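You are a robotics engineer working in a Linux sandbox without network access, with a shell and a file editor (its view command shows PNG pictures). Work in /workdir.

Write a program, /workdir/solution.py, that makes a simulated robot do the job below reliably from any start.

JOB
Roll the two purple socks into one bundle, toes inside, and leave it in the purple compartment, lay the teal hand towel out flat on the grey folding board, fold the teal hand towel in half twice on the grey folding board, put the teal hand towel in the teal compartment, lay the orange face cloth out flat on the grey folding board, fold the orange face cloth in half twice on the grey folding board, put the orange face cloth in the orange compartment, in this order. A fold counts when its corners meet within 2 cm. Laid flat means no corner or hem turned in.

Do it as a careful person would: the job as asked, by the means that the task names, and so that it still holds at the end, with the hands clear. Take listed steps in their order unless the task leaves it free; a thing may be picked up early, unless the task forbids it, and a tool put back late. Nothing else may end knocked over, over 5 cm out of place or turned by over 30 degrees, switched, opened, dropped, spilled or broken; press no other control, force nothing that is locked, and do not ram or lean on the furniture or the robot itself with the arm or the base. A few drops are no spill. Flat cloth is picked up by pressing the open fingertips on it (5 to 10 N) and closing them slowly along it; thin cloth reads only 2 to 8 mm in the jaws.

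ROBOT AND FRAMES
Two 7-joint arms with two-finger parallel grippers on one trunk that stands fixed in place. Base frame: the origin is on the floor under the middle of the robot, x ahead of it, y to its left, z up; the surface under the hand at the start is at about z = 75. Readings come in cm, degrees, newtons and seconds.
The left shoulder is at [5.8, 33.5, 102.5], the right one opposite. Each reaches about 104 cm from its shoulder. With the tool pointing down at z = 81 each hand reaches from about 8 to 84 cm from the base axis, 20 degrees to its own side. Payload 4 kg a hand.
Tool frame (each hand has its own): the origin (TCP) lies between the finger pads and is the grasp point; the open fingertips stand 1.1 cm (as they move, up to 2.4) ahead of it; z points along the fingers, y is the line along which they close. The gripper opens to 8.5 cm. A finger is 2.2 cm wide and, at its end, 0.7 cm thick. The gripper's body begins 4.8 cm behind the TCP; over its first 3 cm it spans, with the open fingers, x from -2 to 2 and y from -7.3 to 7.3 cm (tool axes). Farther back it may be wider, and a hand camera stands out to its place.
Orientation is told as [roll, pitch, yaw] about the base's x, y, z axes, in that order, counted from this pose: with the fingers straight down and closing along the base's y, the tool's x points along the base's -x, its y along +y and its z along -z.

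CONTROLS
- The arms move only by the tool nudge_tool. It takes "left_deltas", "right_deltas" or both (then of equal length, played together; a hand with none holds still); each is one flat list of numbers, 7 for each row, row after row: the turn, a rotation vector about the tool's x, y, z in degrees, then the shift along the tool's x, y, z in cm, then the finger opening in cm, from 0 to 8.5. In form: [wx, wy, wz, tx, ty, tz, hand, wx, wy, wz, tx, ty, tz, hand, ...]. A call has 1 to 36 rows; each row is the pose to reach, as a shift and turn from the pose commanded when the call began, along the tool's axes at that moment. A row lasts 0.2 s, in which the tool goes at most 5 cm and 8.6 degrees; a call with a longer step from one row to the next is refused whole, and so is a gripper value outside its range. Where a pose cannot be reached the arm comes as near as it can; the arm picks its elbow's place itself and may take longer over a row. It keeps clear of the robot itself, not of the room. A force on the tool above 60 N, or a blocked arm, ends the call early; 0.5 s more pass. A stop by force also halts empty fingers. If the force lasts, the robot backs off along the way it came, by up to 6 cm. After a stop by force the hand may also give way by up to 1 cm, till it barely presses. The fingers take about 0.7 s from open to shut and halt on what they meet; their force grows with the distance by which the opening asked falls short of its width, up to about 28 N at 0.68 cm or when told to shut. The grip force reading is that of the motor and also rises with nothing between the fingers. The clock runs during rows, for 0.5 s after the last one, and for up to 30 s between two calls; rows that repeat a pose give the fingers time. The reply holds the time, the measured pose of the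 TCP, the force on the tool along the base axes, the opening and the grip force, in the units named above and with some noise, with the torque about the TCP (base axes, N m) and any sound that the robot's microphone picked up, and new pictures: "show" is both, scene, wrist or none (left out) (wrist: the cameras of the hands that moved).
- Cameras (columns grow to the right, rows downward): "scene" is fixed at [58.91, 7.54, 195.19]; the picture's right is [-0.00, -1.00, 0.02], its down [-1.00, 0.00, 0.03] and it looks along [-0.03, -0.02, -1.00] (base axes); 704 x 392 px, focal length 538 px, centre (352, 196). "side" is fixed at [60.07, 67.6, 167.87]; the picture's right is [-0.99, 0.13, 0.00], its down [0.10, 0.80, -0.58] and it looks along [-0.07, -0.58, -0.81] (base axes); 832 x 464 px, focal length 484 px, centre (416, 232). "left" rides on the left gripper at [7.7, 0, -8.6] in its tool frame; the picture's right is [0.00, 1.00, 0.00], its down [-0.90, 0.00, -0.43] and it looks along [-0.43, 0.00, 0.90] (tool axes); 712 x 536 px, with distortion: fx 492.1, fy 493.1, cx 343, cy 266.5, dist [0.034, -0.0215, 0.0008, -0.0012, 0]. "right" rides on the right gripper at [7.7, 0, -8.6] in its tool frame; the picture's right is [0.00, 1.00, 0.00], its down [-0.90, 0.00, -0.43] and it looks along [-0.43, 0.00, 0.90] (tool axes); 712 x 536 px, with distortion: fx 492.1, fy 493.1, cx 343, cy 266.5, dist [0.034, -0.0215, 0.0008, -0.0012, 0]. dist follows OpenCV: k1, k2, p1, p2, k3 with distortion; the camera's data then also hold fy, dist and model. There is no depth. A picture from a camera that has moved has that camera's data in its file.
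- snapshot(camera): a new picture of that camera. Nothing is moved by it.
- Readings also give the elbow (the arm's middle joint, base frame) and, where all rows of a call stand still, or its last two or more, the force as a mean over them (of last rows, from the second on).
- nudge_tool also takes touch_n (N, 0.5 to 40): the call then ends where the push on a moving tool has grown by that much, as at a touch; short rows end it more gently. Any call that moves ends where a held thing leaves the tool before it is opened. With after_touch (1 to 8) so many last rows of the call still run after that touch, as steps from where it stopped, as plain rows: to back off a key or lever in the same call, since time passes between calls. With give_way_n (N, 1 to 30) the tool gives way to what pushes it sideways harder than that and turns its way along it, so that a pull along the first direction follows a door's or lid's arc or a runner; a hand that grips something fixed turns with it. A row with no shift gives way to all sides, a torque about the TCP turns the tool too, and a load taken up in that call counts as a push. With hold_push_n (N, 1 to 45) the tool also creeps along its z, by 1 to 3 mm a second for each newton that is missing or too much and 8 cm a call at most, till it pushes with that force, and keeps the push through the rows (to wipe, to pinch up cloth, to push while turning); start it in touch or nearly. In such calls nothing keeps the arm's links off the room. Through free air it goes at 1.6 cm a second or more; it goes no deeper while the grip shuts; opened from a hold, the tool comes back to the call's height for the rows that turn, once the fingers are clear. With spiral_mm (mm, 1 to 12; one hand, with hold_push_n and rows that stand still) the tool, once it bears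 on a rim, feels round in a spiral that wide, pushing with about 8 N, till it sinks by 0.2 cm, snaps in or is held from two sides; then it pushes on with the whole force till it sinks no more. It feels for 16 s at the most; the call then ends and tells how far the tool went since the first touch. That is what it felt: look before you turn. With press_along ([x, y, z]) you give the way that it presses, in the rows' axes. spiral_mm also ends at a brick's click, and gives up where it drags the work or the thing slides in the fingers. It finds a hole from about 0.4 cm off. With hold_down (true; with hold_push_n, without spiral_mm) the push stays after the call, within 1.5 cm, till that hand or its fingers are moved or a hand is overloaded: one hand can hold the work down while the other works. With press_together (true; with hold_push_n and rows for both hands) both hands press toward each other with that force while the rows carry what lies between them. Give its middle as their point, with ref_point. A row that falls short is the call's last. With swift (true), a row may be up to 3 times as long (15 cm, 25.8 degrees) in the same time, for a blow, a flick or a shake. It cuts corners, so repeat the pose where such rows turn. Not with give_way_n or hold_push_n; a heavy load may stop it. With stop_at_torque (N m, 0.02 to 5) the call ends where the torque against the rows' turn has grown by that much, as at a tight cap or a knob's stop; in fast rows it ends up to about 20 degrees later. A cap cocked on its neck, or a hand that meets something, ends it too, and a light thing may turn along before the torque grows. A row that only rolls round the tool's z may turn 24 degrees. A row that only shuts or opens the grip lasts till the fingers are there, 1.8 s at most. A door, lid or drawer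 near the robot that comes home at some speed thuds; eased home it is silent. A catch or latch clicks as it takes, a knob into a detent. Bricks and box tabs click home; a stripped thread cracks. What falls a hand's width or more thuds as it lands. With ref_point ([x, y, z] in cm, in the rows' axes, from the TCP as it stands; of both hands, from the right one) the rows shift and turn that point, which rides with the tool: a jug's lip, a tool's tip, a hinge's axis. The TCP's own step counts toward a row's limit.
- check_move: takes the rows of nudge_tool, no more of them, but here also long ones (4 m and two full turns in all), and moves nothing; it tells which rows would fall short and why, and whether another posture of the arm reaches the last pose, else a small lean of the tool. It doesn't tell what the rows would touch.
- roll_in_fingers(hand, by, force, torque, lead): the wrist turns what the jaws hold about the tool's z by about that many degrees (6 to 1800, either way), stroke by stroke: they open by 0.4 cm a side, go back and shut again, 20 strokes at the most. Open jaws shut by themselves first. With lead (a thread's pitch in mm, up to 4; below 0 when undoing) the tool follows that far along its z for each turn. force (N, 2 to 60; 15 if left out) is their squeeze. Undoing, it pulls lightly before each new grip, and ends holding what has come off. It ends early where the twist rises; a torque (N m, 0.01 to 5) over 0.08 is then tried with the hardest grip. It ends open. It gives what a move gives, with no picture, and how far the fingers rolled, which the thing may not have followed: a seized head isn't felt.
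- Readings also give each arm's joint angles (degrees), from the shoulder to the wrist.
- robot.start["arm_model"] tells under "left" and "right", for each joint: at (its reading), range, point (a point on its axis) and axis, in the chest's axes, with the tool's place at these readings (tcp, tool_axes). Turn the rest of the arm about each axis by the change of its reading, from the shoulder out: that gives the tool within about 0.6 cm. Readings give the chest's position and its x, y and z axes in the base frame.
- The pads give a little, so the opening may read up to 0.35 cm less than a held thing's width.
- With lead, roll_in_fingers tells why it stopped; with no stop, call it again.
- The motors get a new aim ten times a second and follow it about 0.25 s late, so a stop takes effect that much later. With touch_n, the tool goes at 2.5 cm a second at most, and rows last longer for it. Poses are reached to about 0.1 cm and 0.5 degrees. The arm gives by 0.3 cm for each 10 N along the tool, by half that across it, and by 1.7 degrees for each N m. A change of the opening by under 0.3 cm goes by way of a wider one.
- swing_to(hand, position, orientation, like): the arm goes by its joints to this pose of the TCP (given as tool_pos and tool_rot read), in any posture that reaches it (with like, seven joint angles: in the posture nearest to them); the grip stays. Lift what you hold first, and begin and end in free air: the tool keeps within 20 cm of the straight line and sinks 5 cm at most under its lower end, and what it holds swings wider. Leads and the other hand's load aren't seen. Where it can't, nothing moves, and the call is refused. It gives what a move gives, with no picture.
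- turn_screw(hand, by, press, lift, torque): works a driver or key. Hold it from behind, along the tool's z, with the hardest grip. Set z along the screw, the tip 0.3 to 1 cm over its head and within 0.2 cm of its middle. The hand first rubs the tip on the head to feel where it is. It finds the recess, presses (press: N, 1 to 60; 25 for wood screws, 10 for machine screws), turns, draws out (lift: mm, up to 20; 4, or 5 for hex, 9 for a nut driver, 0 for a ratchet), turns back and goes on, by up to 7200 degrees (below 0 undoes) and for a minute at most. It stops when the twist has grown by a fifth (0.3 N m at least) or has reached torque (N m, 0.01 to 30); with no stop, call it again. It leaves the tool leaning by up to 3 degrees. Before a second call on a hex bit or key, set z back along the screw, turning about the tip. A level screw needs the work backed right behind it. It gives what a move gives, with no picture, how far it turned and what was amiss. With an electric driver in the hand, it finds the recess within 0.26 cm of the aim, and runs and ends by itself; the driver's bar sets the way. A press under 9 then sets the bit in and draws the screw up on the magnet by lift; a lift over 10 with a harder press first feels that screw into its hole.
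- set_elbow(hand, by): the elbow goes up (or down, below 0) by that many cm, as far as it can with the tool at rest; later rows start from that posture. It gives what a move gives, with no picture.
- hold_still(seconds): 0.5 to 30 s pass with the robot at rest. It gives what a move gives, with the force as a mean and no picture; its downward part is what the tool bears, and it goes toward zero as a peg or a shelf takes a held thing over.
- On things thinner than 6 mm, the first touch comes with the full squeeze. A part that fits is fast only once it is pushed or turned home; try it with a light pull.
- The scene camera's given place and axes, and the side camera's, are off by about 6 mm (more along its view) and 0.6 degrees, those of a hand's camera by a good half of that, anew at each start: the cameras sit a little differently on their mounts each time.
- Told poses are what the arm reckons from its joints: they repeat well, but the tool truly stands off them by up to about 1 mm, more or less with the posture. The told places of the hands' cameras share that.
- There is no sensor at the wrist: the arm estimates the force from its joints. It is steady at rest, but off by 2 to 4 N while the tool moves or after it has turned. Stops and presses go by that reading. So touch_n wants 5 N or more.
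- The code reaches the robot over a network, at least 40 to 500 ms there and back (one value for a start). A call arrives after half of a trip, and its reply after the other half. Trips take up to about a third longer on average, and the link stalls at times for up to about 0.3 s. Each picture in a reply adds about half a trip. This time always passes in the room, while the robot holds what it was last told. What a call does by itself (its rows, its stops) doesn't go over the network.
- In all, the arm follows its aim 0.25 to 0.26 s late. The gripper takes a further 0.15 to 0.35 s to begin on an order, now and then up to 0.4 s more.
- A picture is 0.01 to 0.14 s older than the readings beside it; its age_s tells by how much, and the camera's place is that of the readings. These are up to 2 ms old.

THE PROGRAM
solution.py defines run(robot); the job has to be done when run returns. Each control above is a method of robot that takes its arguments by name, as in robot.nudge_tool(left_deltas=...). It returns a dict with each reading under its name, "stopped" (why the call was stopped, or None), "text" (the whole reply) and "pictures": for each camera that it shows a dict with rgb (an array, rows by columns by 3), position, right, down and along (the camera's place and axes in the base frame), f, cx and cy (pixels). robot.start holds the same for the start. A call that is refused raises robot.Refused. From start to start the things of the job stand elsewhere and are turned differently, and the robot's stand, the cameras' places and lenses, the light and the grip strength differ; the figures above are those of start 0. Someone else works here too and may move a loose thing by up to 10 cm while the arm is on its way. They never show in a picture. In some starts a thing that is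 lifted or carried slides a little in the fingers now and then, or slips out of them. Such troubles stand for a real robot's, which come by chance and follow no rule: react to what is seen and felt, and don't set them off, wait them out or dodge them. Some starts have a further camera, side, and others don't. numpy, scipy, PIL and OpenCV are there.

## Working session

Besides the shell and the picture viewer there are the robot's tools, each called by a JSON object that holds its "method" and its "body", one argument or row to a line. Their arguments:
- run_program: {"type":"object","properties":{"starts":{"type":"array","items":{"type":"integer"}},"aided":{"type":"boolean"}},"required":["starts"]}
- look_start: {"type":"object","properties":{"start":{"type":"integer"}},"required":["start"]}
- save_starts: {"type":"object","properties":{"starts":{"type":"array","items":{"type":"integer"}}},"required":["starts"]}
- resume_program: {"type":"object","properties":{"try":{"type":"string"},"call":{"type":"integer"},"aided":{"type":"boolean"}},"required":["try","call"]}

Start 0 reads:
clock: 0.0
left_tool_pos: [47.37, 26.7, 107.93]
left_tool_rot: [0.0, 0.0, 0.0]
left_force: [0.0, 0.0, 0.0]
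left_moment: [0.0, 0.0, 0.0]
left_opening: 8.53
left_finger_force: 0.0
left_joint angles: [-26.1, 21.5, -50.9, 81.9, 16.6, 84.3, 155.5]
left_elbow: [19.11, 40.3, 141.79]
right_tool_pos: [45.29, -7.57, 105.64]
right_tool_rot: [0.1, 0.0, 0.0]
right_force: [0.0, 0.0, 0.0]
right_moment: [0.0, 0.0, 0.0]
right_opening: 8.53
right_finger_force: 0.0
right_joint angles: [19.8, 23.5, -20.1, 76.4, 7.9, 81.5, 140.4]
right_elbow: [21.8, -27.89, 141.21]
chest position: [0.01, 0.01, 102.47]
chest axes: [[1.0, -0.0002, 0.0], [0.0002, 1.0, 0.0], [0.0, 0.0, 1.0]]
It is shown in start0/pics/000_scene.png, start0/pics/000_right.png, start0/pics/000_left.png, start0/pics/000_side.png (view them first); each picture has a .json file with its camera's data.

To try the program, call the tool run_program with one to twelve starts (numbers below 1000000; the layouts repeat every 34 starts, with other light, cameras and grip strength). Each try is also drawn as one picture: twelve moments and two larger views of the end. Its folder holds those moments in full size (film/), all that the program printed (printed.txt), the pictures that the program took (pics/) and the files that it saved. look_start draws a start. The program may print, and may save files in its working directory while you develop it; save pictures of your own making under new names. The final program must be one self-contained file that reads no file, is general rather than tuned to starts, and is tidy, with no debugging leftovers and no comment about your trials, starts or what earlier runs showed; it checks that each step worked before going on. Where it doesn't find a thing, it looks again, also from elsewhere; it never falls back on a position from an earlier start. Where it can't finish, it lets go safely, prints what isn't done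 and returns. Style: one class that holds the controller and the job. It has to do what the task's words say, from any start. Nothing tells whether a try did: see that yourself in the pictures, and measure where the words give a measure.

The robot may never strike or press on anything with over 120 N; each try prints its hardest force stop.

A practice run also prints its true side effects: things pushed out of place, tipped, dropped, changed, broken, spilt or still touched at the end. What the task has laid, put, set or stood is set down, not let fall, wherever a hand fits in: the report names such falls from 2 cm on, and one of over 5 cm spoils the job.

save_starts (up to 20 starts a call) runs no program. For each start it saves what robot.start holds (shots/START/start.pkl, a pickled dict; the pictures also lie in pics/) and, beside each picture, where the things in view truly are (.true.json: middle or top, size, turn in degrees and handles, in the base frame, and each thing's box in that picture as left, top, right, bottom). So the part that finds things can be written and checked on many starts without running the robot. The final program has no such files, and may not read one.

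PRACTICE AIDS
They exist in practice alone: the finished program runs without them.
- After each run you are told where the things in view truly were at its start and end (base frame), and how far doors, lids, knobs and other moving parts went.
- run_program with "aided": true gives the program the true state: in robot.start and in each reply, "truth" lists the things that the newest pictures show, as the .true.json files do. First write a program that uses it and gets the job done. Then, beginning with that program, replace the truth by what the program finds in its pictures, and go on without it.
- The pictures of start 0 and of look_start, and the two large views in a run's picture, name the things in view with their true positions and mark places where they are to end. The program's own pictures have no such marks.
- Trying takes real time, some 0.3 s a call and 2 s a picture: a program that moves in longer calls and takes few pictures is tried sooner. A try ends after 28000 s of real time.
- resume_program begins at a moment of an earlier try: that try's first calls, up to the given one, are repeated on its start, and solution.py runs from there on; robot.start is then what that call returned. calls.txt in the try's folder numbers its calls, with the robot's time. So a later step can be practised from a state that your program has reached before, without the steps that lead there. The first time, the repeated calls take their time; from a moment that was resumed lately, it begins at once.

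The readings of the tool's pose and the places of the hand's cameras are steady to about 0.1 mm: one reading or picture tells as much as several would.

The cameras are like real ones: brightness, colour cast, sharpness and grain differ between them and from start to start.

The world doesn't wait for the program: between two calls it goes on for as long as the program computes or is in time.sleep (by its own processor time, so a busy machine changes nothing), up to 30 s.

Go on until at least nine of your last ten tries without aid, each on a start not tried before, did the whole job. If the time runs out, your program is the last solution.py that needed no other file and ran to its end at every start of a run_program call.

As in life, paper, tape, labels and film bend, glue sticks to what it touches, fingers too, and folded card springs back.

```bash
cd /workdir; ls -laR . | head -60; cat start0/pics/*.json; nproc; free -g; python3 -c "import cv2, scipy, numpy; print(cv2.__version__, scipy.__version__, numpy.__version__)"; pip list 2>/dev/null
```

```text
.:
total 16
drwxr-xr-x  4 agent agent 4096 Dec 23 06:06 .
drwxr-xr-x 22 root  root  4096 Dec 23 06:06 ..
drwxr-xr-x  2 agent agent 4096 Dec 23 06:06 pics
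drwxr-xr-x  3 agent agent 4096 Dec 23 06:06 start0

./pics:
total 8
drwxr-xr-x 2 agent agent 4096 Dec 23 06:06 .
drwxr-xr-x 4 agent agent 4096 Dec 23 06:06 ..

./start0:
total 12
drwxr-xr-x 3 agent agent 4096 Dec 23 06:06 .
drwxr-xr-x 4 agent agent 4096 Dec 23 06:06 ..
drwxr-xr-x 2 agent agent 4096 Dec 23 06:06 pics

./start0/pics:
total 1900
drwxr-xr-x 2 agent agent   4096 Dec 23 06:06 .
drwxr-xr-x 3 agent agent   4096 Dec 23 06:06 ..
-rw-r--r-- 1 agent agent    271 Jan  1  1970 000_left.json
-rw-r--r-- 1 agent agent 512734 Jan  1  1970 000_left.png
-rw-r--r-- 1 agent agent    269 Jan  1  1970 000_right.json
-rw-r--r-- 1 agent agent 467500 Jan  1  1970 000_right.png
-rw-r--r-- 1 agent agent    195 Jan  1  1970 000_scene.json
-rw-r--r-- 1 agent agent 364019 Jan  1  1970 000_scene.png
-rw-r--r-- 1 agent agent    195 Jan  1  1970 000_side.json
-rw-r--r-- 1 agent agent 566720 Jan  1  1970 000_side.png
{"position": [39.69, 26.73, 116.51], "right": [-0.0003, 1.0, 0.0004], "down": [0.9024, 0.0001, 0.4309], "along": [0.4309, 0.0006, -0.9024], "f": 492.1, "cx": 343.0, "cy": 266.5, "fy": 493.1, "dist": [0.034, -0.0215, 0.0008, -0.0012, 0], "model": "radial", "age_s": 0.034}{"position": [37.47, -7.54, 114.28], "right": [0.0004, 1.0, 0.0022], "down": [0.903, -0.0013, 0.4297], "along": [0.4297, 0.0018, -0.903], "f": 492.1, "cx": 343.0, "cy": 266.5, "fy": 493.1, "dist": [0.034, -0.0215, 0.0008, -0.0012, 0], "model": "radial", "age_s": 0.039}{"position": [58.91, 7.54, 195.19], "right": [-0.0002, -0.9998, 0.02], "down": [-0.9996, 0.0008, 0.0275], "along": [-0.0275, -0.02, -0.9994], "f": 538.5, "cx": 352.0, "cy": 196.0, "age_s": 0.032}{"position": [60.07, 67.6, 167.87], "right": [-0.9919, 0.1273, 0.0], "down": [0.1033, 0.8049, -0.5844], "along": [-0.0744, -0.5796, -0.8115], "f": 484.1,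 "cx": 416.0, "cy": 232.0, "age_s": 0.048}2
               total        used        free      shared  buff/cache   available
Mem:               3           0           3           0           0           3
Swap:              0           0           0
4.12.0 1.16.1 2.3.5
```

View /workdir/start0/pics/000_scene.png

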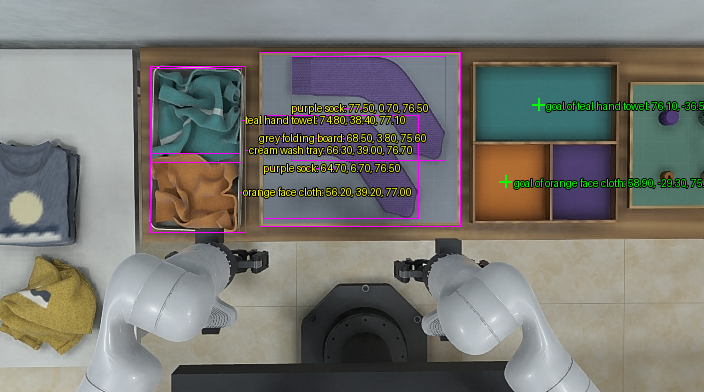

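View /workdir/start0/pics/000_side.png

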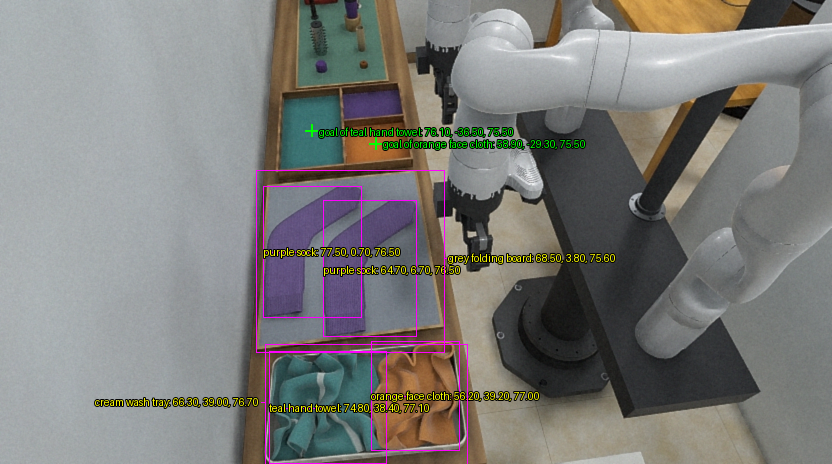

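View /workdir/start0/pics/000_left.png

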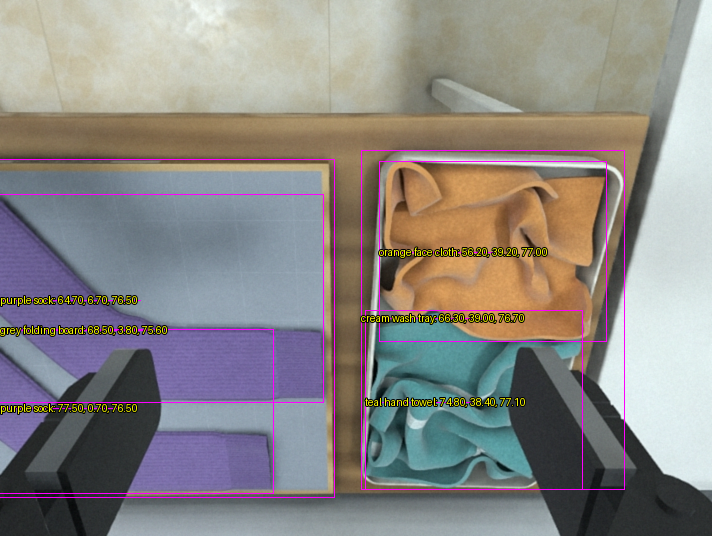

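View /workdir/start0/pics/000_right.png

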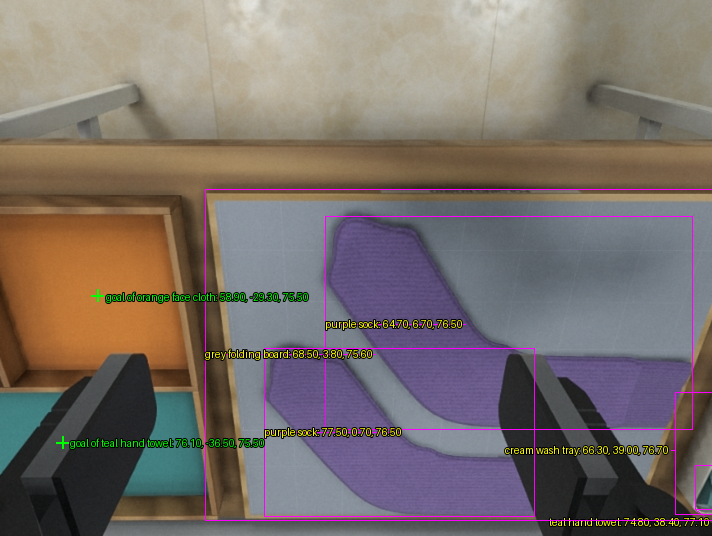

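{"method": "save_starts", "body": {
  "starts": [0,1,2,3,4,5,6,7,8,9,10,11,12,13,14,15,16,17,18,19]
}}

```text
shots/0: start.pkl, pics/000_scene.true.json, pics/000_right.true.json, pics/000_left.true.json, pics/000_side.true.json
shots/1: start.pkl, pics/000_scene.true.json, pics/000_right.true.json, pics/000_left.true.json, pics/000_side.true.json
shots/2: start.pkl, pics/000_scene.true.json, pics/000_right.true.json, pics/000_left.true.json, pics/000_side.true.json
shots/3: start.pkl, pics/000_scene.true.json, pics/000_right.true.json, pics/000_left.true.json, pics/000_side.true.json
shots/4: start.pkl, pics/000_scene.true.json, pics/000_right.true.json, pics/000_left.true.json, pics/000_side.true.json
shots/5: start.pkl, pics/000_scene.true.json, pics/000_right.true.json, pics/000_left.true.json, pics/000_side.true.json
shots/6: start.pkl, pics/000_scene.true.json, pics/000_right.true.json, pics/000_left.true.json, pics/000_side.true.json
shots/7: start.pkl, pics/000_scene.true.json, pics/000_right.true.json, pics/000_left.true.json, pics/000_side.true.json
shots/8: start.pkl, pics/000_scene.true.json, pics/000_right.true.json, pics/000_left.true.json, pics/000_side.true.json
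shots/9: start.pkl, pics/000_scene.true.json, pics/000_right.true.json, pics/000_left.true.json, pics/000_side.true.json
shots/10: start.pkl, pics/000_scene.true.json, pics/000_right.true.json, pics/000_left.true.json, pics/000_side.true.json
shots/11: start.pkl, pics/000_scene.true.json, pics/000_right.true.json, pics/000_left.true.json, pics/000_side.true.json
shots/12: start.pkl, pics/000_scene.true.json, pics/000_right.true.json, pics/000_left.true.json, pics/000_side.true.json
shots/13: start.pkl, pics/000_scene.true.json, pics/000_right.true.json, pics/000_left.true.json, pics/000_side.true.json
shots/14: start.pkl, pics/000_scene.true.json, pics/000_right.true.json, pics/000_left.true.json, pics/000_side.true.json
shots/15: start.pkl, pics/000_scene.true.json, pics/000_right.true.json, pics/000_left.true.json, pics/000_side.true.json
shots/16: start.pkl, pics/000_scene.true.json, pics/000_right.true.json, pics/000_left.true.json, pics/000_side.true.json
shots/17: start.pkl, pics/000_scene.true.json, pics/000_right.true.json, pics/000_left.true.json, pics/000_side.true.json
shots/18: start.pkl, pics/000_scene.true.json, pics/000_right.true.json, pics/000_left.true.json, pics/000_side.true.json
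shots/19: start.pkl, pics/000_scene.true.json, pics/000_right.true.json, pics/000_left.true.json, pics/000_side.true.json
```

```bash
cd /workdir; ls shots/0 shots/0/pics; cat shots/0/pics/000_scene.true.json; python3 -c "
import pickle
d=pickle.load(open('shots/0/start.pkl','rb'))
for k,v in d.items():
    if k=='pictures':
        for c,p in v.items(): print(c,{a:(b if a!='rgb' else b.shape) for a,b in p.items()})
    else: print(k,repr(v))
"
```

```text
shots/0:
pics
start.pkl

shots/0/pics:
000_left.json
000_left.png
000_left.true.json
000_right.json
000_right.png
000_right.true.json
000_scene.json
000_scene.png
000_scene.true.json
000_side.json
000_side.png
000_side.true.json
{"time_s": 0.0, "things": [{"name": "purple compartment", "top": [58.9, -45.0, 75.5], "size": [13.9, 16.6], "yaw": -90.0}, {"name": "purple sock", "centre": [64.7, 6.7, 76.5], "corners": [[73.6, 24.9, 76.4], [65.5, 24.9, 76.7], [51.3, -6.6, 76.8], [57.0, -8.8, 76.7]], "top_z": 77.2, "own_corners": [[51.5, -7.2, 76.8], [72.6, 2.5, 76.3], [73.6, 24.9, 76.4], [65.5, 24.9, 76.7]], "lies_open": 1.0, "neck": [62.6, 5.3, 76.4], "box": [263, 115, 418, 218]}, {"name": "purple sock", "centre": [77.5, 0.7, 76.5], "corners": [[86.4, 18.9, 76.4], [78.3, 18.9, 76.7], [64.1, -12.6, 76.8], [69.8, -14.8, 76.7]], "top_z": 77.2, "own_corners": [[64.3, -13.2, 76.8], [85.4, -3.5, 76.3], [86.4, 18.9, 76.4], [78.3, 18.9, 76.7]], "lies_open": 1.0, "neck": [75.4, -0.7, 76.4], "box": [291, 56, 445, 160]}, {"name": "teal hand towel", "centre": [74.8, 38.4, 77.1], "corners": [[83.6, 47.3, 77.6], [63.5, 48.0, 76.2], [65.6, 30.1, 75.7], [82.6, 30.0, 78.0]], "top_z": 80.8, "own_corners": [[63.5, 48.0, 76.2], [65.6, 30.1, 75.7], [80.5, 29.3, 79.9], [83.6, 47.3, 77.6]], "lies_open": 0.36, "box": [151, 68, 241, 162]}, {"name":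 "grey folding board", "top": [68.5, 3.8, 76.2], "size": [44.0, 38.0], "yaw": -90.0}, {"name": "teal compartment", "top": [76.1, -36.5, 75.5], "size": [30.8, 16.6], "yaw": -90.0}, {"name": "orange face cloth", "centre": [56.2, 39.2, 77.0], "corners": [[63.9, 47.9, 79.9], [50.6, 48.5, 76.6], [49.0, 30.9, 79.1], [62.3, 31.0, 75.7]], "top_z": 81.5, "own_corners": [[61.4, 46.9, 81.5], [50.6, 48.5, 76.6], [51.0, 34.2, 80.9], [61.1, 30.3, 75.7]], "lies_open": 0.44, "box": [150, 153, 239, 232]}, {"name": "orange compartment", "top": [58.9, -29.3, 75.5], "size": [16.3, 16.6], "yaw": -90.0}, {"name": "cream wash tray", "centre": [66.3, 39.0, 76.7], "size": [19.0, 35.0, 3.5], "yaw": -92.0, "tilt": 0, "foot_top_z": [75.0, 78.5], "box": [150, 66, 245, 232]}, {"name": "grey folding board", "centre": [68.5, 3.8, 75.6], "size": [44.0, 38.0, 1.2], "yaw": -90.0, "tilt": 0, "foot_top_z": [75.0, 76.2], "box": [259, 52, 460, 226]}]}stopped None
text 'clock: 0.0\nleft_tool_pos: [47.37, 26.7, 107.93]\nleft_tool_rot: [0.0, 0.0, 0.0]\nleft_force: [0.0, 0.0, 0.0]\nleft_moment: [0.0, 0.0, 0.0]\nleft_opening: 8.53\nleft_finger_force: 0.0\nleft_joint angles: [-26.1, 21.5, -50.9, 81.9, 16.6, 84.3, 155.5]\nleft_elbow: [19.11, 40.3, 141.79]\nright_tool_pos: [45.29, -7.57, 105.64]\nright_tool_rot: [0.1, 0.0, 0.0]\nright_force: [0.0, 0.0, 0.0]\nright_moment: [0.0, 0.0, 0.0]\nright_opening: 8.53\nright_finger_force: 0.0\nright_joint angles: [19.8, 23.5, -20.1, 76.4, 7.9, 81.5, 140.4]\nright_elbow: [21.8, -27.89, 141.21]\nchest position: [0.01, 0.01, 102.47]\nchest axes: [[1.0, -0.0002, 0.0], [0.0002, 1.0, 0.0], [0.0, 0.0, 1.0]]'
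clock 0.0
left_tool_pos [47.37, 26.7, 107.93]
left_tool_rot [0.0, 0.0, 0.0]
left_force [0.0, 0.0, 0.0]
left_moment [0.0, 0.0, 0.0]
left_opening 8.53
left_finger_force 0.0
left_joint angles [-26.1, 21.5, -50.9, 81.9, 16.6, 84.3, 155.5]
left_elbow [19.11, 40.3, 141.79]
right_tool_pos [45.29, -7.57, 105.64]
right_tool_rot [0.1, 0.0, 0.0]
right_force [0.0, 0.0, 0.0]
right_moment [0.0, 0.0, 0.0]
right_opening 8.53
right_finger_force 0.0
right_joint angles [19.8, 23.5, -20.1, 76.4, 7.9, 81.5, 140.4]
right_elbow [21.8, -27.89, 141.21]
chest position [0.01, 0.01, 102.47]
chest axes [[1.0, -0.0002, 0.0], [0.0002, 1.0, 0.0], [0.0, 0.0, 1.0]]
scene {'position': array([ 58.91,   7.54, 195.19]), 'right': array([-2.000e-04, -9.998e-01,  2.000e-02]), 'down': array([-9.996e-01,  8.000e-04,  2.750e-02]), 'along': array([-0.0275, -0.02  , -0.9994]), 'f': 538.5, 'cx': 352.0, 'cy': 196.0, 'age_s': 0.032, 'rgb': (392, 704, 3)}
right {'position': array([ 37.47,  -7.54, 114.28]), 'right': array([4.0e-04, 1.0e+00, 2.2e-03]), 'down': array([ 0.903 , -0.0013,  0.4297]), 'along': array([ 0.4297,  0.0018, -0.903 ]), 'f': 492.1, 'cx': 343.0, 'cy': 266.5, 'fy': 493.1, 'dist': array([ 0.034 , -0.0215,  0.0008, -0.0012,  0.    ]), 'model': 'radial', 'age_s': 0.039, 'rgb': (536, 712, 3)}
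left {'position': array([ 39.69,  26.73, 116.51]), 'right': array([-3.e-04,  1.e+00,  4.e-04]), 'down': array([9.024e-01, 1.000e-04, 4.309e-01]), 'along': array([ 4.309e-01,  6.000e-04, -9.024e-01]), 'f': 492.1, 'cx': 343.0, 'cy': 266.5, 'fy': 493.1, 'dist': array([ 0.034 , -0.0215,  0.0008, -0.0012,  0.    ]), 'model': 'radial', 'age_s': 0.034, 'rgb': (536, 712, 3)}
side {'position': array([ 60.07,  67.6 , 167.87]), 'right': array([-0.9919,  0.1273,  0.    ]), 'down': array([ 0.1033,  0.8049, -0.5844]), 'along': array([-0.0744, -0.5796, -0.8115]), 'f': 484.1, 'cx': 416.0, 'cy': 232.0, 'age_s': 0.048, 'rgb': (464, 832, 3)}
arm_model {'left': {'at': [-26.07, 21.54, -50.93, 81.94, 16.65, 84.3, 155.45], 'range': [[-175.0, 175.0], [-126.0, 126.0], [-175.0, 175.0], [2.0, 145.0], [-175.0, 175.0], [-117.0, 117.0], [-175.0, 175.0]], 'point': [[6.0, 33.0, -12.84], [5.76, 33.48, 0.0], [12.42, 37.45, 19.57], [19.12, 40.28, 39.32], [37.76, 31.11, 37.44], [47.34, 26.72, 36.4], [47.34, 26.7, 19.65]], 'axis': [[0.0, 0.0, -1.0], [-0.4394, 0.8983, 0.0], [0.3298, 0.1613, 0.9302], [0.3717, 0.8835, -0.285], [0.9054, -0.4128, -0.0987], [0.4149, 0.9099, 0.0001], [0.0006, -0.0002, -1.0]], 'slides': [False, False, False, False, False, False, False], 'tcp': [47.35, 26.7, 5.45], 'tool_axes': [[-1.0, -0.0007, -0.0006], [-0.0007, 1.0, -0.0002], [0.0006, -0.0002, -1.0]]}, 'right': {'at': [19.82, 23.49, -20.12, 76.4, 7.88, 81.47, 140.45], 'range': [[-175.0, 175.0], [-126.0, 126.0], [-175.0, 175.0], [2.0, 145.0], [-175.0, 175.0], [-117.0, 117.0], [-175.0, 175.0]], 'point': [[6.0, -33.0, -12.84], [6.18, -33.51, 0.0], [14.29, -31.26, 19.29], [21.78, -27.93, 38.68], [37.28, -14.3, 35.68], [45.35, -7.61, 34.11], [45.32, -7.57, 17.36]], 'axis': [[0.0, 0.0, 1.0], [-0.339, 0.9408, 0.0], [-0.375, -0.1351, -0.9171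], [-0.6151, 0.7764, 0.1371], [-0.7623, -0.6301, 0.148], [-0.6369, 0.771, 0.0016], [0.0009, -0.0014, 1.0]], 'slides': [False, False, False, False, False, False, False], 'tcp': [45.31, -7.55, 3.16], 'tool_axes': [[-1.0, -0.0001, 0.0009], [-0.0001, 1.0, 0.0014], [-0.0009, 0.0014, -1.0]]}}
```

```bash
cd /workdir; python3 -c "
import pickle,cv2,numpy as np
ims=[]
for i in range(20):
    d=pickle.load(open(f'shots/{i}/start.pkl','rb'))
    im=d['pictures']['scene']['rgb'][:,:,::-1].copy()
    print(i,im.shape,list(d['pictures']),d['pictures']['scene']['position'],d['pictures']['scene']['f'],d['left_tool_pos'],d['right_tool_pos'])
    im=cv2.resize(im,(704,392))
    cv2.putText(im,str(i),(5,25),0,1,(0,0,255),2)
    ims.append(im)
for k in range(0,20,6):
    s=ims[k:k+6]
    while len(s)<6: s.append(ims[0]*0)
    cv2.imwrite(f'pics/m{k}.png',np.vstack([np.hstack(s[j:j+2]) for j in range(0,6,2)]))
"
```

```text
0 (392, 704, 3) ['scene', 'right', 'left', 'side'] [ 58.91   7.54 195.19] 538.5 [47.37, 26.7, 107.93] [45.29, -7.57, 105.64]
1 (392, 704, 3) ['scene', 'right', 'left', 'side'] [ 55.82 -31.45 192.8 ] 346.6 [40.88, 21.08, 109.04] [52.24, -14.93, 99.29]
2 (392, 704, 3) ['scene', 'right', 'left', 'side'] [ 39.09 -46.18 222.6 ] 448.5 [50.17, 37.65, 101.03] [37.35, -4.32, 108.96]
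3 (392, 704, 3) ['scene', 'right', 'left', 'side'] [ 61.05 -46.15 187.5 ] 298.4 [47.15, 27.04, 106.77] [44.64, -11.11, 106.82]
4 (392, 704, 3) ['scene', 'right', 'left', 'side'] [ 55.55  46.87 230.53] 433.7 [49.23, 55.89, 106.56] [37.27, 4.94, 104.63]
5 (392, 704, 3) ['scene', 'right', 'left', 'side'] [ 63.85 -41.   190.01] 302.5 [53.01, 33.52, 99.77] [44.75, -10.67, 109.14]
6 (392, 704, 3) ['scene', 'right', 'left', 'side'] [  8.88   6.23 188.16] 538.5 [48.54, 24.46, 105.98] [51.8, -16.35, 101.99]
7 (392, 704, 3) ['scene', 'right', 'left', 'side'] [ 54.25 -35.21 188.43] 307.1 [42.78, 33.57, 108.41] [45.19, -8.46, 102.5]
8 (392, 704, 3) ['scene', 'right', 'left', 'side'] [ 47.7  -18.76 195.17] 311.7 [44.42, 31.18, 108.91] [43.58, -14.6, 108.39]
9 (392, 704, 3) ['scene', 'right', 'left', 'side'] [ 61.13 -40.83 186.87] 304.0 [45.02, 30.48, 109.04] [44.94, -10.03, 106.84]
10 (392, 704, 3) ['scene', 'right', 'left', 'side'] [ 60.12 -13.32 194.99] 308.0 [51.34, 36.05, 101.36] [44.77, -10.46, 108.88]
11 (392, 704, 3) ['scene', 'right', 'left', 'side'] [ 75.28 -19.56 193.16] 335.6 [46.45, 28.2, 107.41] [52.96, -12.31, 101.54]
12 (392, 704, 3) ['scene', 'right', 'left', 'side'] [ 73.87   4.64 194.5 ] 538.5 [47.67, 26.12, 99.95] [52.72, -13.08, 101.64]
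13 (392, 704, 3) ['scene', 'right', 'left', 'side'] [ 54.73  26.82 189.78] 361.1 [47.95, 25.59, 99.72] [43.7, -14.42, 109.2]
14 (392, 704, 3) ['scene', 'right', 'left', 'side'] [ 38.81 -23.01 229.  ] 459.7 [46.3, 28.53, 103.61] [44.92, -9.79, 105.8]
15 (392, 704, 3) ['scene', 'right', 'left', 'side'] [ 50.32  -9.65 195.33] 326.1 [50.39, 37.29, 108.66] [43.89, -13.87, 108.2]
16 (392, 704, 3) ['scene', 'right', 'left', 'side'] [ 70.06   2.36 194.45] 460.4 [46.32, 28.46, 103.52] [43.83, -13.87, 106.63]
17 (392, 704, 3) ['scene', 'right', 'left', 'side'] [ 61.21 -31.82 192.68] 303.2 [42.1, 18.48, 108.28] [52.73, -13.05, 101.22]
18 (392, 704, 3) ['scene', 'right', 'left', 'side'] [ 52.72 -21.5  192.46] 307.6 [47.9, 40.67, 106.41] [37.53, -2.03, 107.24]
19 (392, 704, 3) ['scene', 'right', 'left', 'side'] [ 67.09  17.11 194.41] 417.4 [51.8, 54.55, 102.9] [37.61, 0.47, 109.08]
```

View /workdir/pics/m0.png

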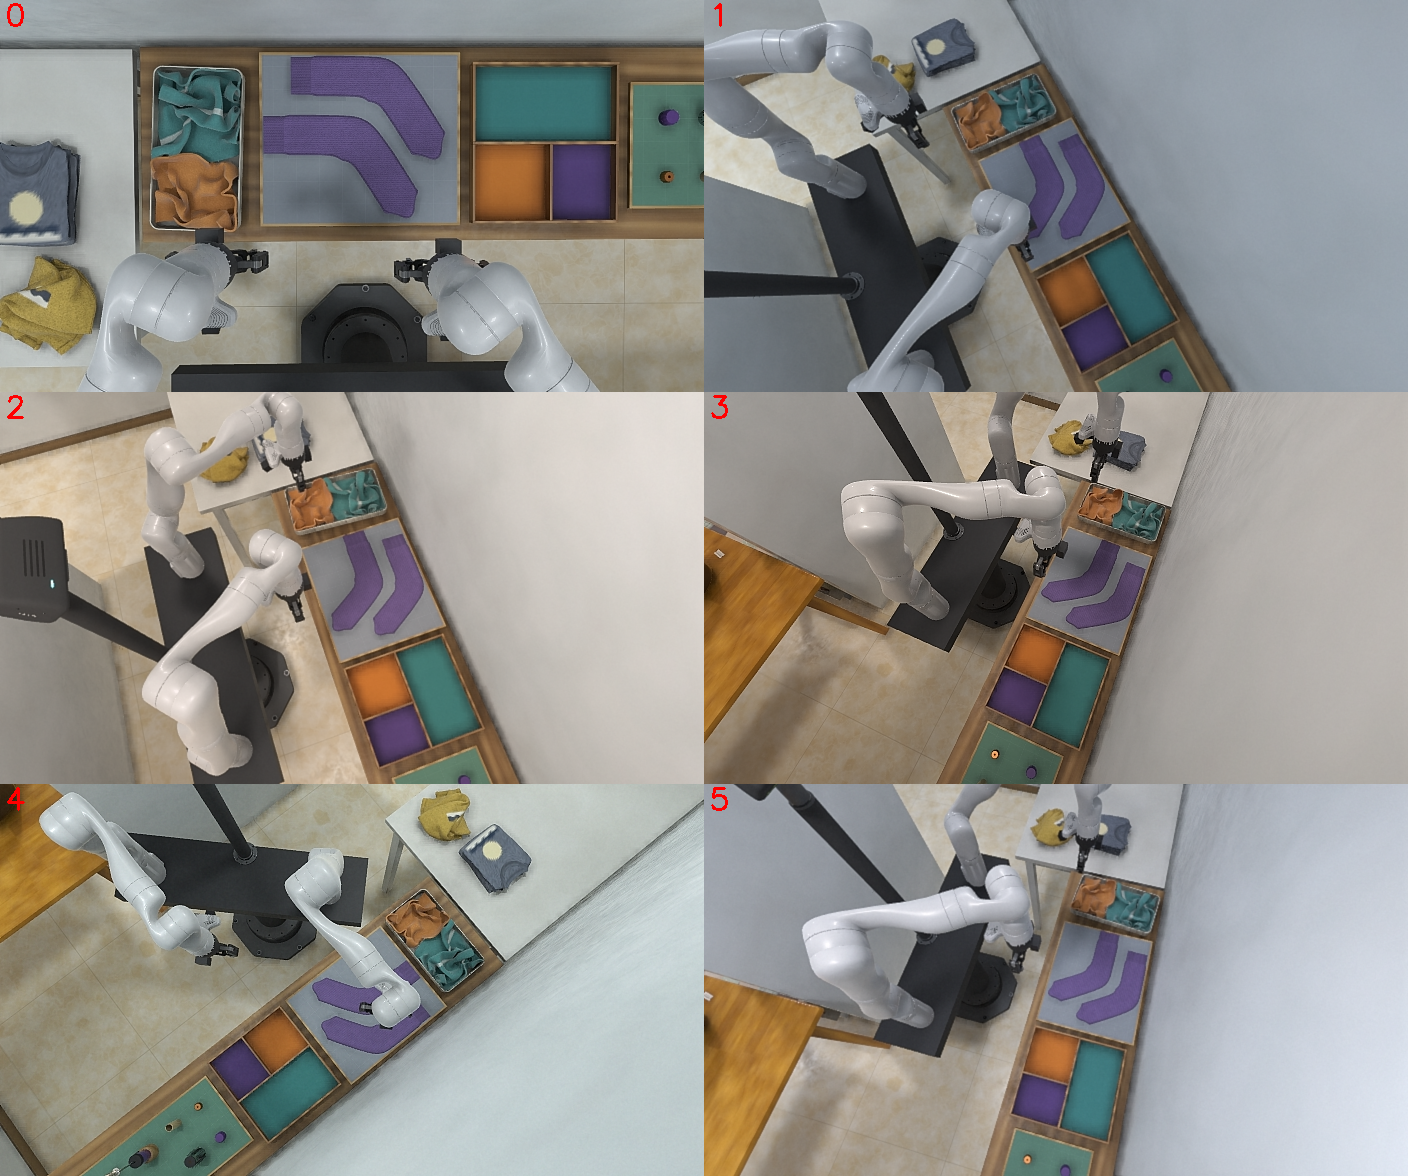

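View /workdir/pics/m6.png

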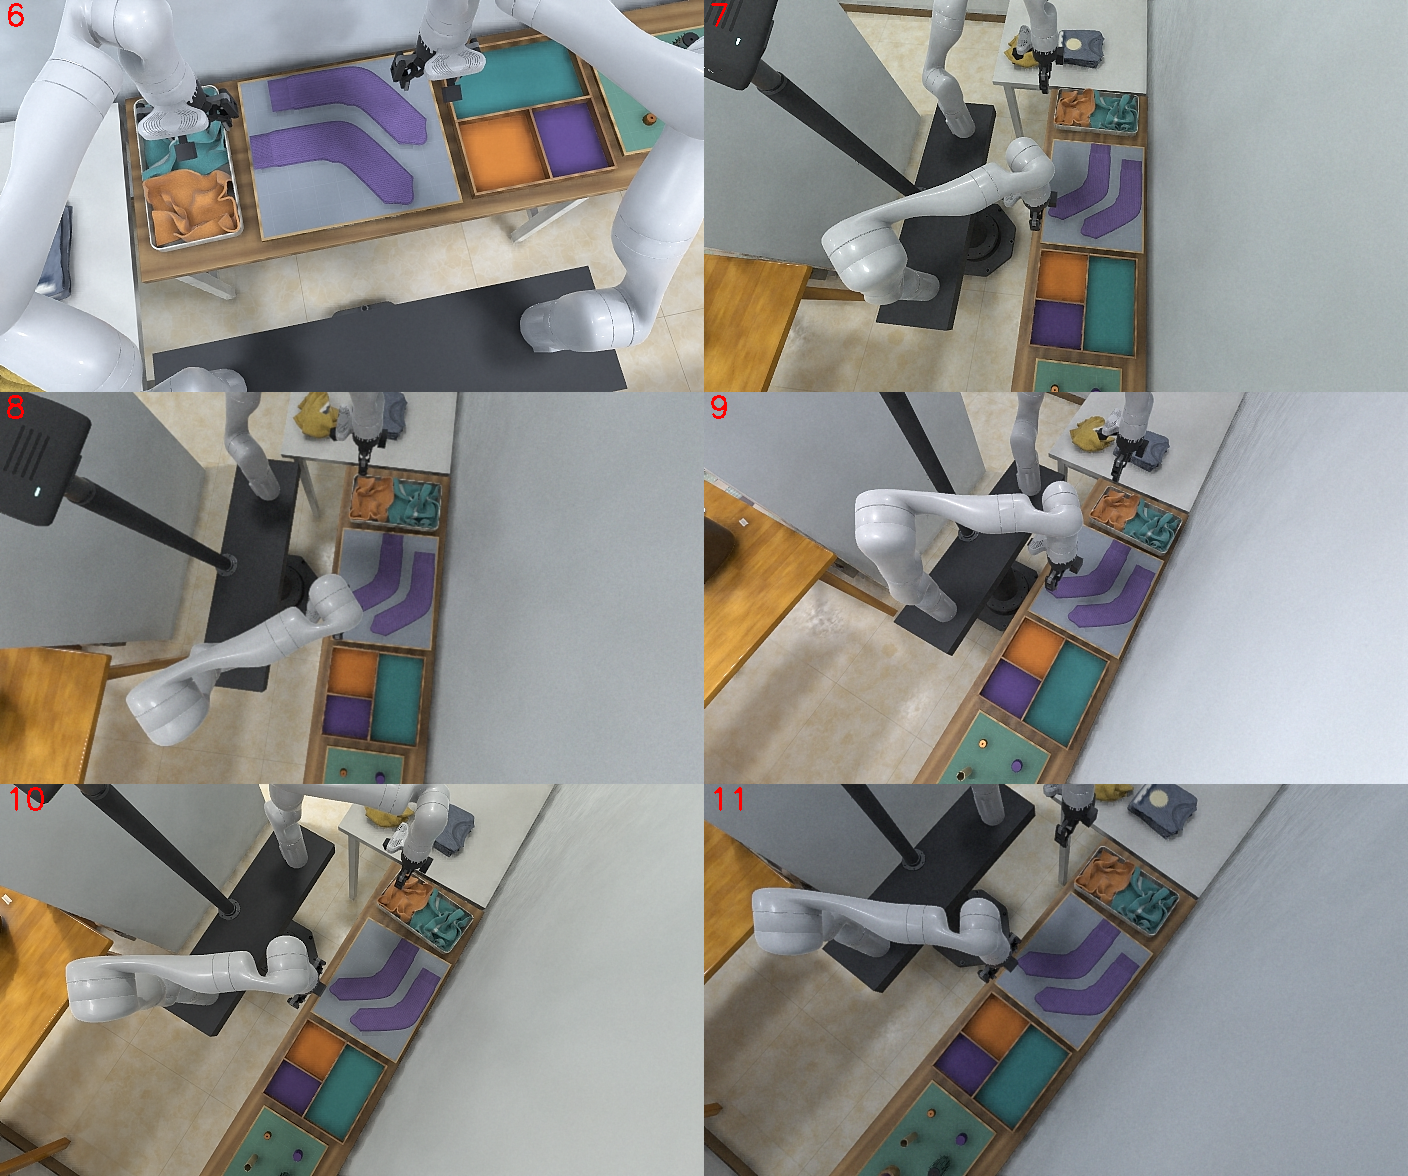

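View /workdir/pics/m12.png

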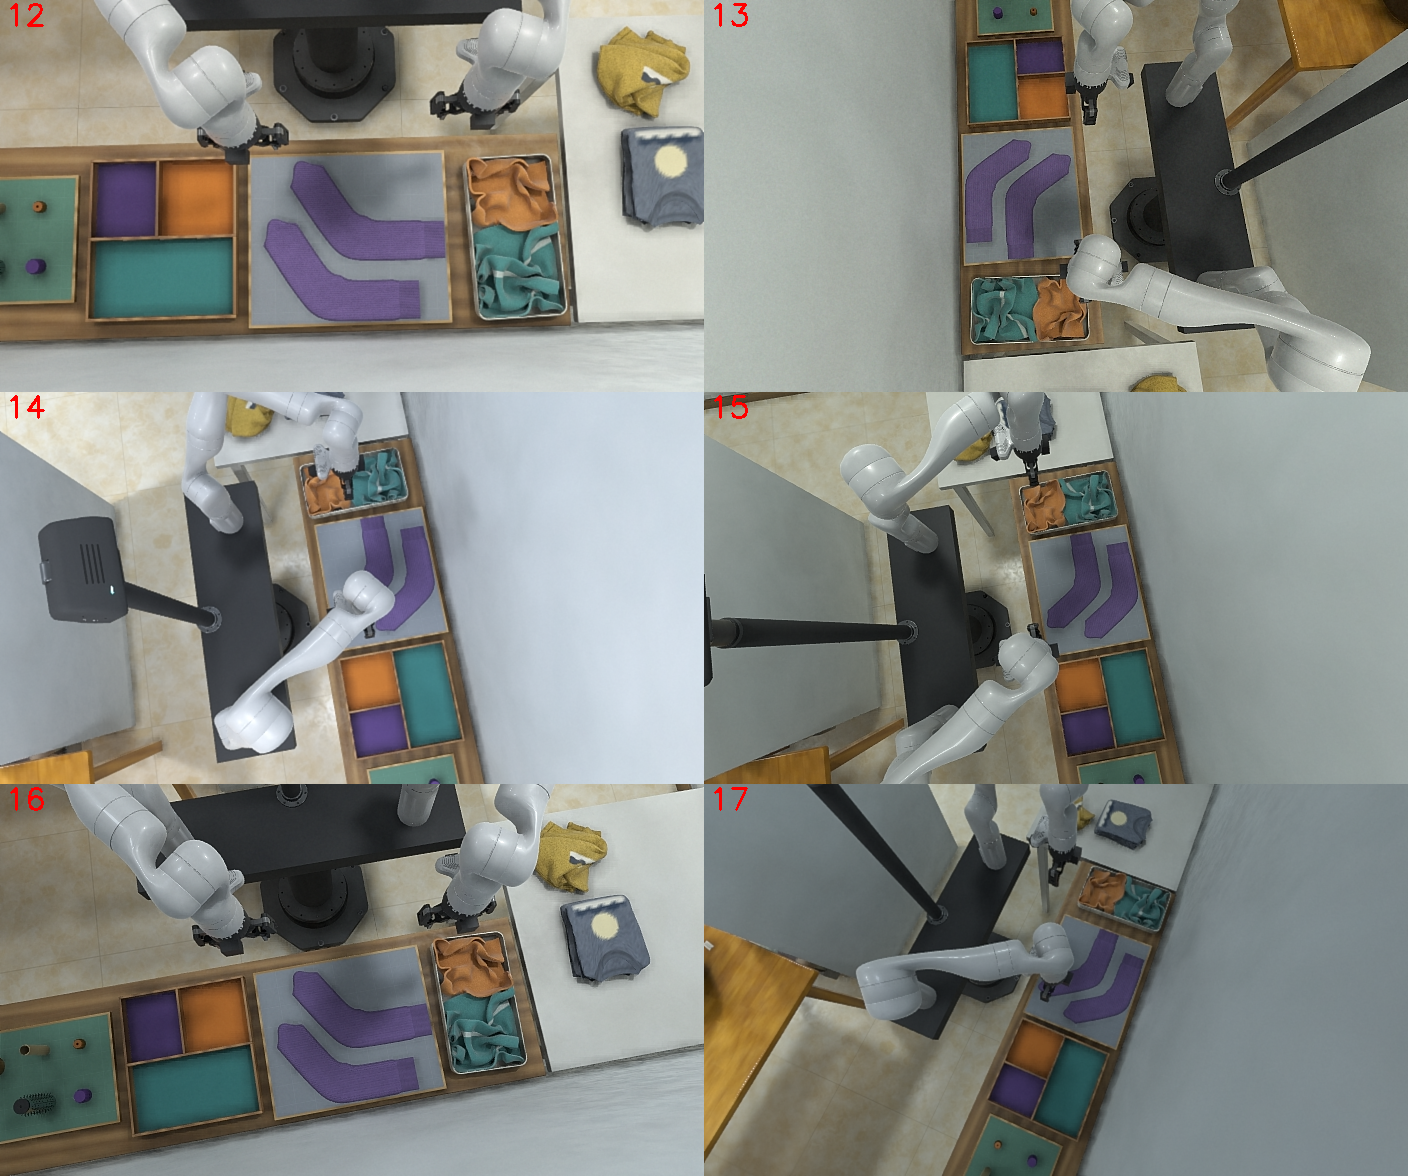

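{"method": "save_starts", "body": {
  "starts": [20,21,22,23,24,25,26,27,28,29,30,31,32,33,34,35,36,37,38,39]
}}

```text
shots/20: start.pkl, pics/000_scene.true.json, pics/000_right.true.json, pics/000_left.true.json, pics/000_side.true.json
shots/21: start.pkl, pics/000_scene.true.json, pics/000_right.true.json, pics/000_left.true.json, pics/000_side.true.json
shots/22: start.pkl, pics/000_scene.true.json, pics/000_right.true.json, pics/000_left.true.json, pics/000_side.true.json
shots/23: start.pkl, pics/000_scene.true.json, pics/000_right.true.json, pics/000_left.true.json, pics/000_side.true.json
shots/24: start.pkl, pics/000_scene.true.json, pics/000_right.true.json, pics/000_left.true.json, pics/000_side.true.json
shots/25: start.pkl, pics/000_scene.true.json, pics/000_right.true.json, pics/000_left.true.json, pics/000_side.true.json
shots/26: start.pkl, pics/000_scene.true.json, pics/000_right.true.json, pics/000_left.true.json, pics/000_side.true.json
shots/27: start.pkl, pics/000_scene.true.json, pics/000_right.true.json, pics/000_left.true.json, pics/000_side.true.json
shots/28: start.pkl, pics/000_scene.true.json, pics/000_right.true.json, pics/000_left.true.json, pics/000_side.true.json
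shots/29: start.pkl, pics/000_scene.true.json, pics/000_right.true.json, pics/000_left.true.json, pics/000_side.true.json
shots/30: start.pkl, pics/000_scene.true.json, pics/000_right.true.json, pics/000_left.true.json, pics/000_side.true.json
shots/31: start.pkl, pics/000_scene.true.json, pics/000_right.true.json, pics/000_left.true.json, pics/000_side.true.json
shots/32: start.pkl, pics/000_scene.true.json, pics/000_right.true.json, pics/000_left.true.json, pics/000_side.true.json
shots/33: start.pkl, pics/000_scene.true.json, pics/000_right.true.json, pics/000_left.true.json, pics/000_side.true.json
shots/34: start.pkl, pics/000_scene.true.json, pics/000_right.true.json, pics/000_left.true.json, pics/000_side.true.json
shots/35: start.pkl, pics/000_scene.true.json, pics/000_right.true.json, pics/000_left.true.json, pics/000_side.true.json
shots/36: start.pkl, pics/000_scene.true.json, pics/000_right.true.json, pics/000_left.true.json, pics/000_side.true.json
shots/37: start.pkl, pics/000_scene.true.json, pics/000_right.true.json, pics/000_left.true.json, pics/000_side.true.json
shots/38: start.pkl, pics/000_scene.true.json, pics/000_right.true.json, pics/000_left.true.json, pics/000_side.true.json
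shots/39: start.pkl, pics/000_scene.true.json, pics/000_right.true.json, pics/000_left.true.json, pics/000_side.true.json
```

```bash
cd /workdir; python3 -c "
import pickle,json,numpy as np,glob
for i in range(40):
    T={}
    for f in glob.glob(f'shots/{i}/pics/*.true.json'):
        for t in json.load(open(f))['things']:
            k=t['name']+('T' if 'top' in t else '')
            if k=='purple sock':
                T.setdefault(k,{})[tuple(t['centre'])]=t
            else: T[k]=t
    b=T['grey folding boardT']; a=np.radians(b['yaw']+90); R=np.array([[np.cos(a),np.sin(a)],[-np.sin(a),np.cos(a)]])
    L=lambda p:np.round(R@(np.array(p[:2])-b['top'][:2]),1).tolist()
    d=pickle.load(open(f'shots/{i}/start.pkl','rb'))
    print(i,b['top'],b['yaw'],b['size'],'tray',L(T['cream wash tray']['centre']),round(T['cream wash tray']['yaw']-b['yaw']),'purp',L(T['purple compartmentT']['top']),round(T['purple compartmentT']['yaw']-b['yaw']),'socks',[L(k) for k in T['purple sock']],'teal',L(T['teal hand towel']['centre']),T['teal hand towel']['lies_open'],'or',L(T['orange face cloth']['centre']),T['orange face cloth']['lies_open'],len(d['pictures']), d['chest position'])
"
```

```text
0 [68.5, 3.8, 76.2] -90.0 [44.0, 38.0] tray [-2.2, 35.2] -2 purp [-9.6, -48.8] 0 socks [[-3.8, 2.9], [9.0, -3.1]] teal [6.3, 34.6] 0.36 or [-12.3, 35.4] 0.44 4 [0.01, 0.01, 102.47]
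1 [68.5, -1.2, 76.2] -90.0 [44.0, 38.0] tray [-2.6, 34.5] -1 purp [-9.6, -48.8] 0 socks [[-3.8, 2.9], [9.0, -3.1]] teal [5.9, 34.1] 0.36 or [-12.7, 34.5] 0.44 4 [-0.0, -0.0, 102.49]
2 [63.5, 3.8, 76.2] -90.0 [44.0, 38.0] tray [-0.7, 35.7] -4 purp [-9.6, -48.8] 0 socks [[-3.8, 2.9], [9.0, -3.1]] teal [7.7, 35.0] 0.36 or [-10.8, 36.2] 0.45 4 [0.01, -0.02, 102.49]
3 [58.5, -1.2, 76.2] -90.0 [44.0, 38.0] tray [0.2, 36.5] 1 purp [-9.6, -48.8] 0 socks [[-3.8, 2.9], [9.0, -3.1]] teal [8.6, 36.4] 0.35 or [-9.9, 36.3] 0.44 4 [-0.0, 0.01, 102.47]Traceback (most recent call last):
  File "<string>", line 14, in <module>
    print(i,b['top'],b['yaw'],b['size'],'tray',L(T['cream wash tray']['centre']),round(T['cream wash tray']['yaw']-b['yaw']),'purp',L(T['purple compartmentT']['top']),round(T['purple compartmentT']['yaw']-b['yaw']),'socks',[L(k) for k in T['purple sock']],'teal',L(T['teal hand towel']['centre']),T['teal hand towel']['lies_open'],'or',L(T['orange face cloth']['centre']),T['orange face cloth']['lies_open'],len(d['pictures']), d['chest position'])
                                                 ~^^^^^^^^^^^^^^^^^^^
KeyError: 'cream wash tray'
```

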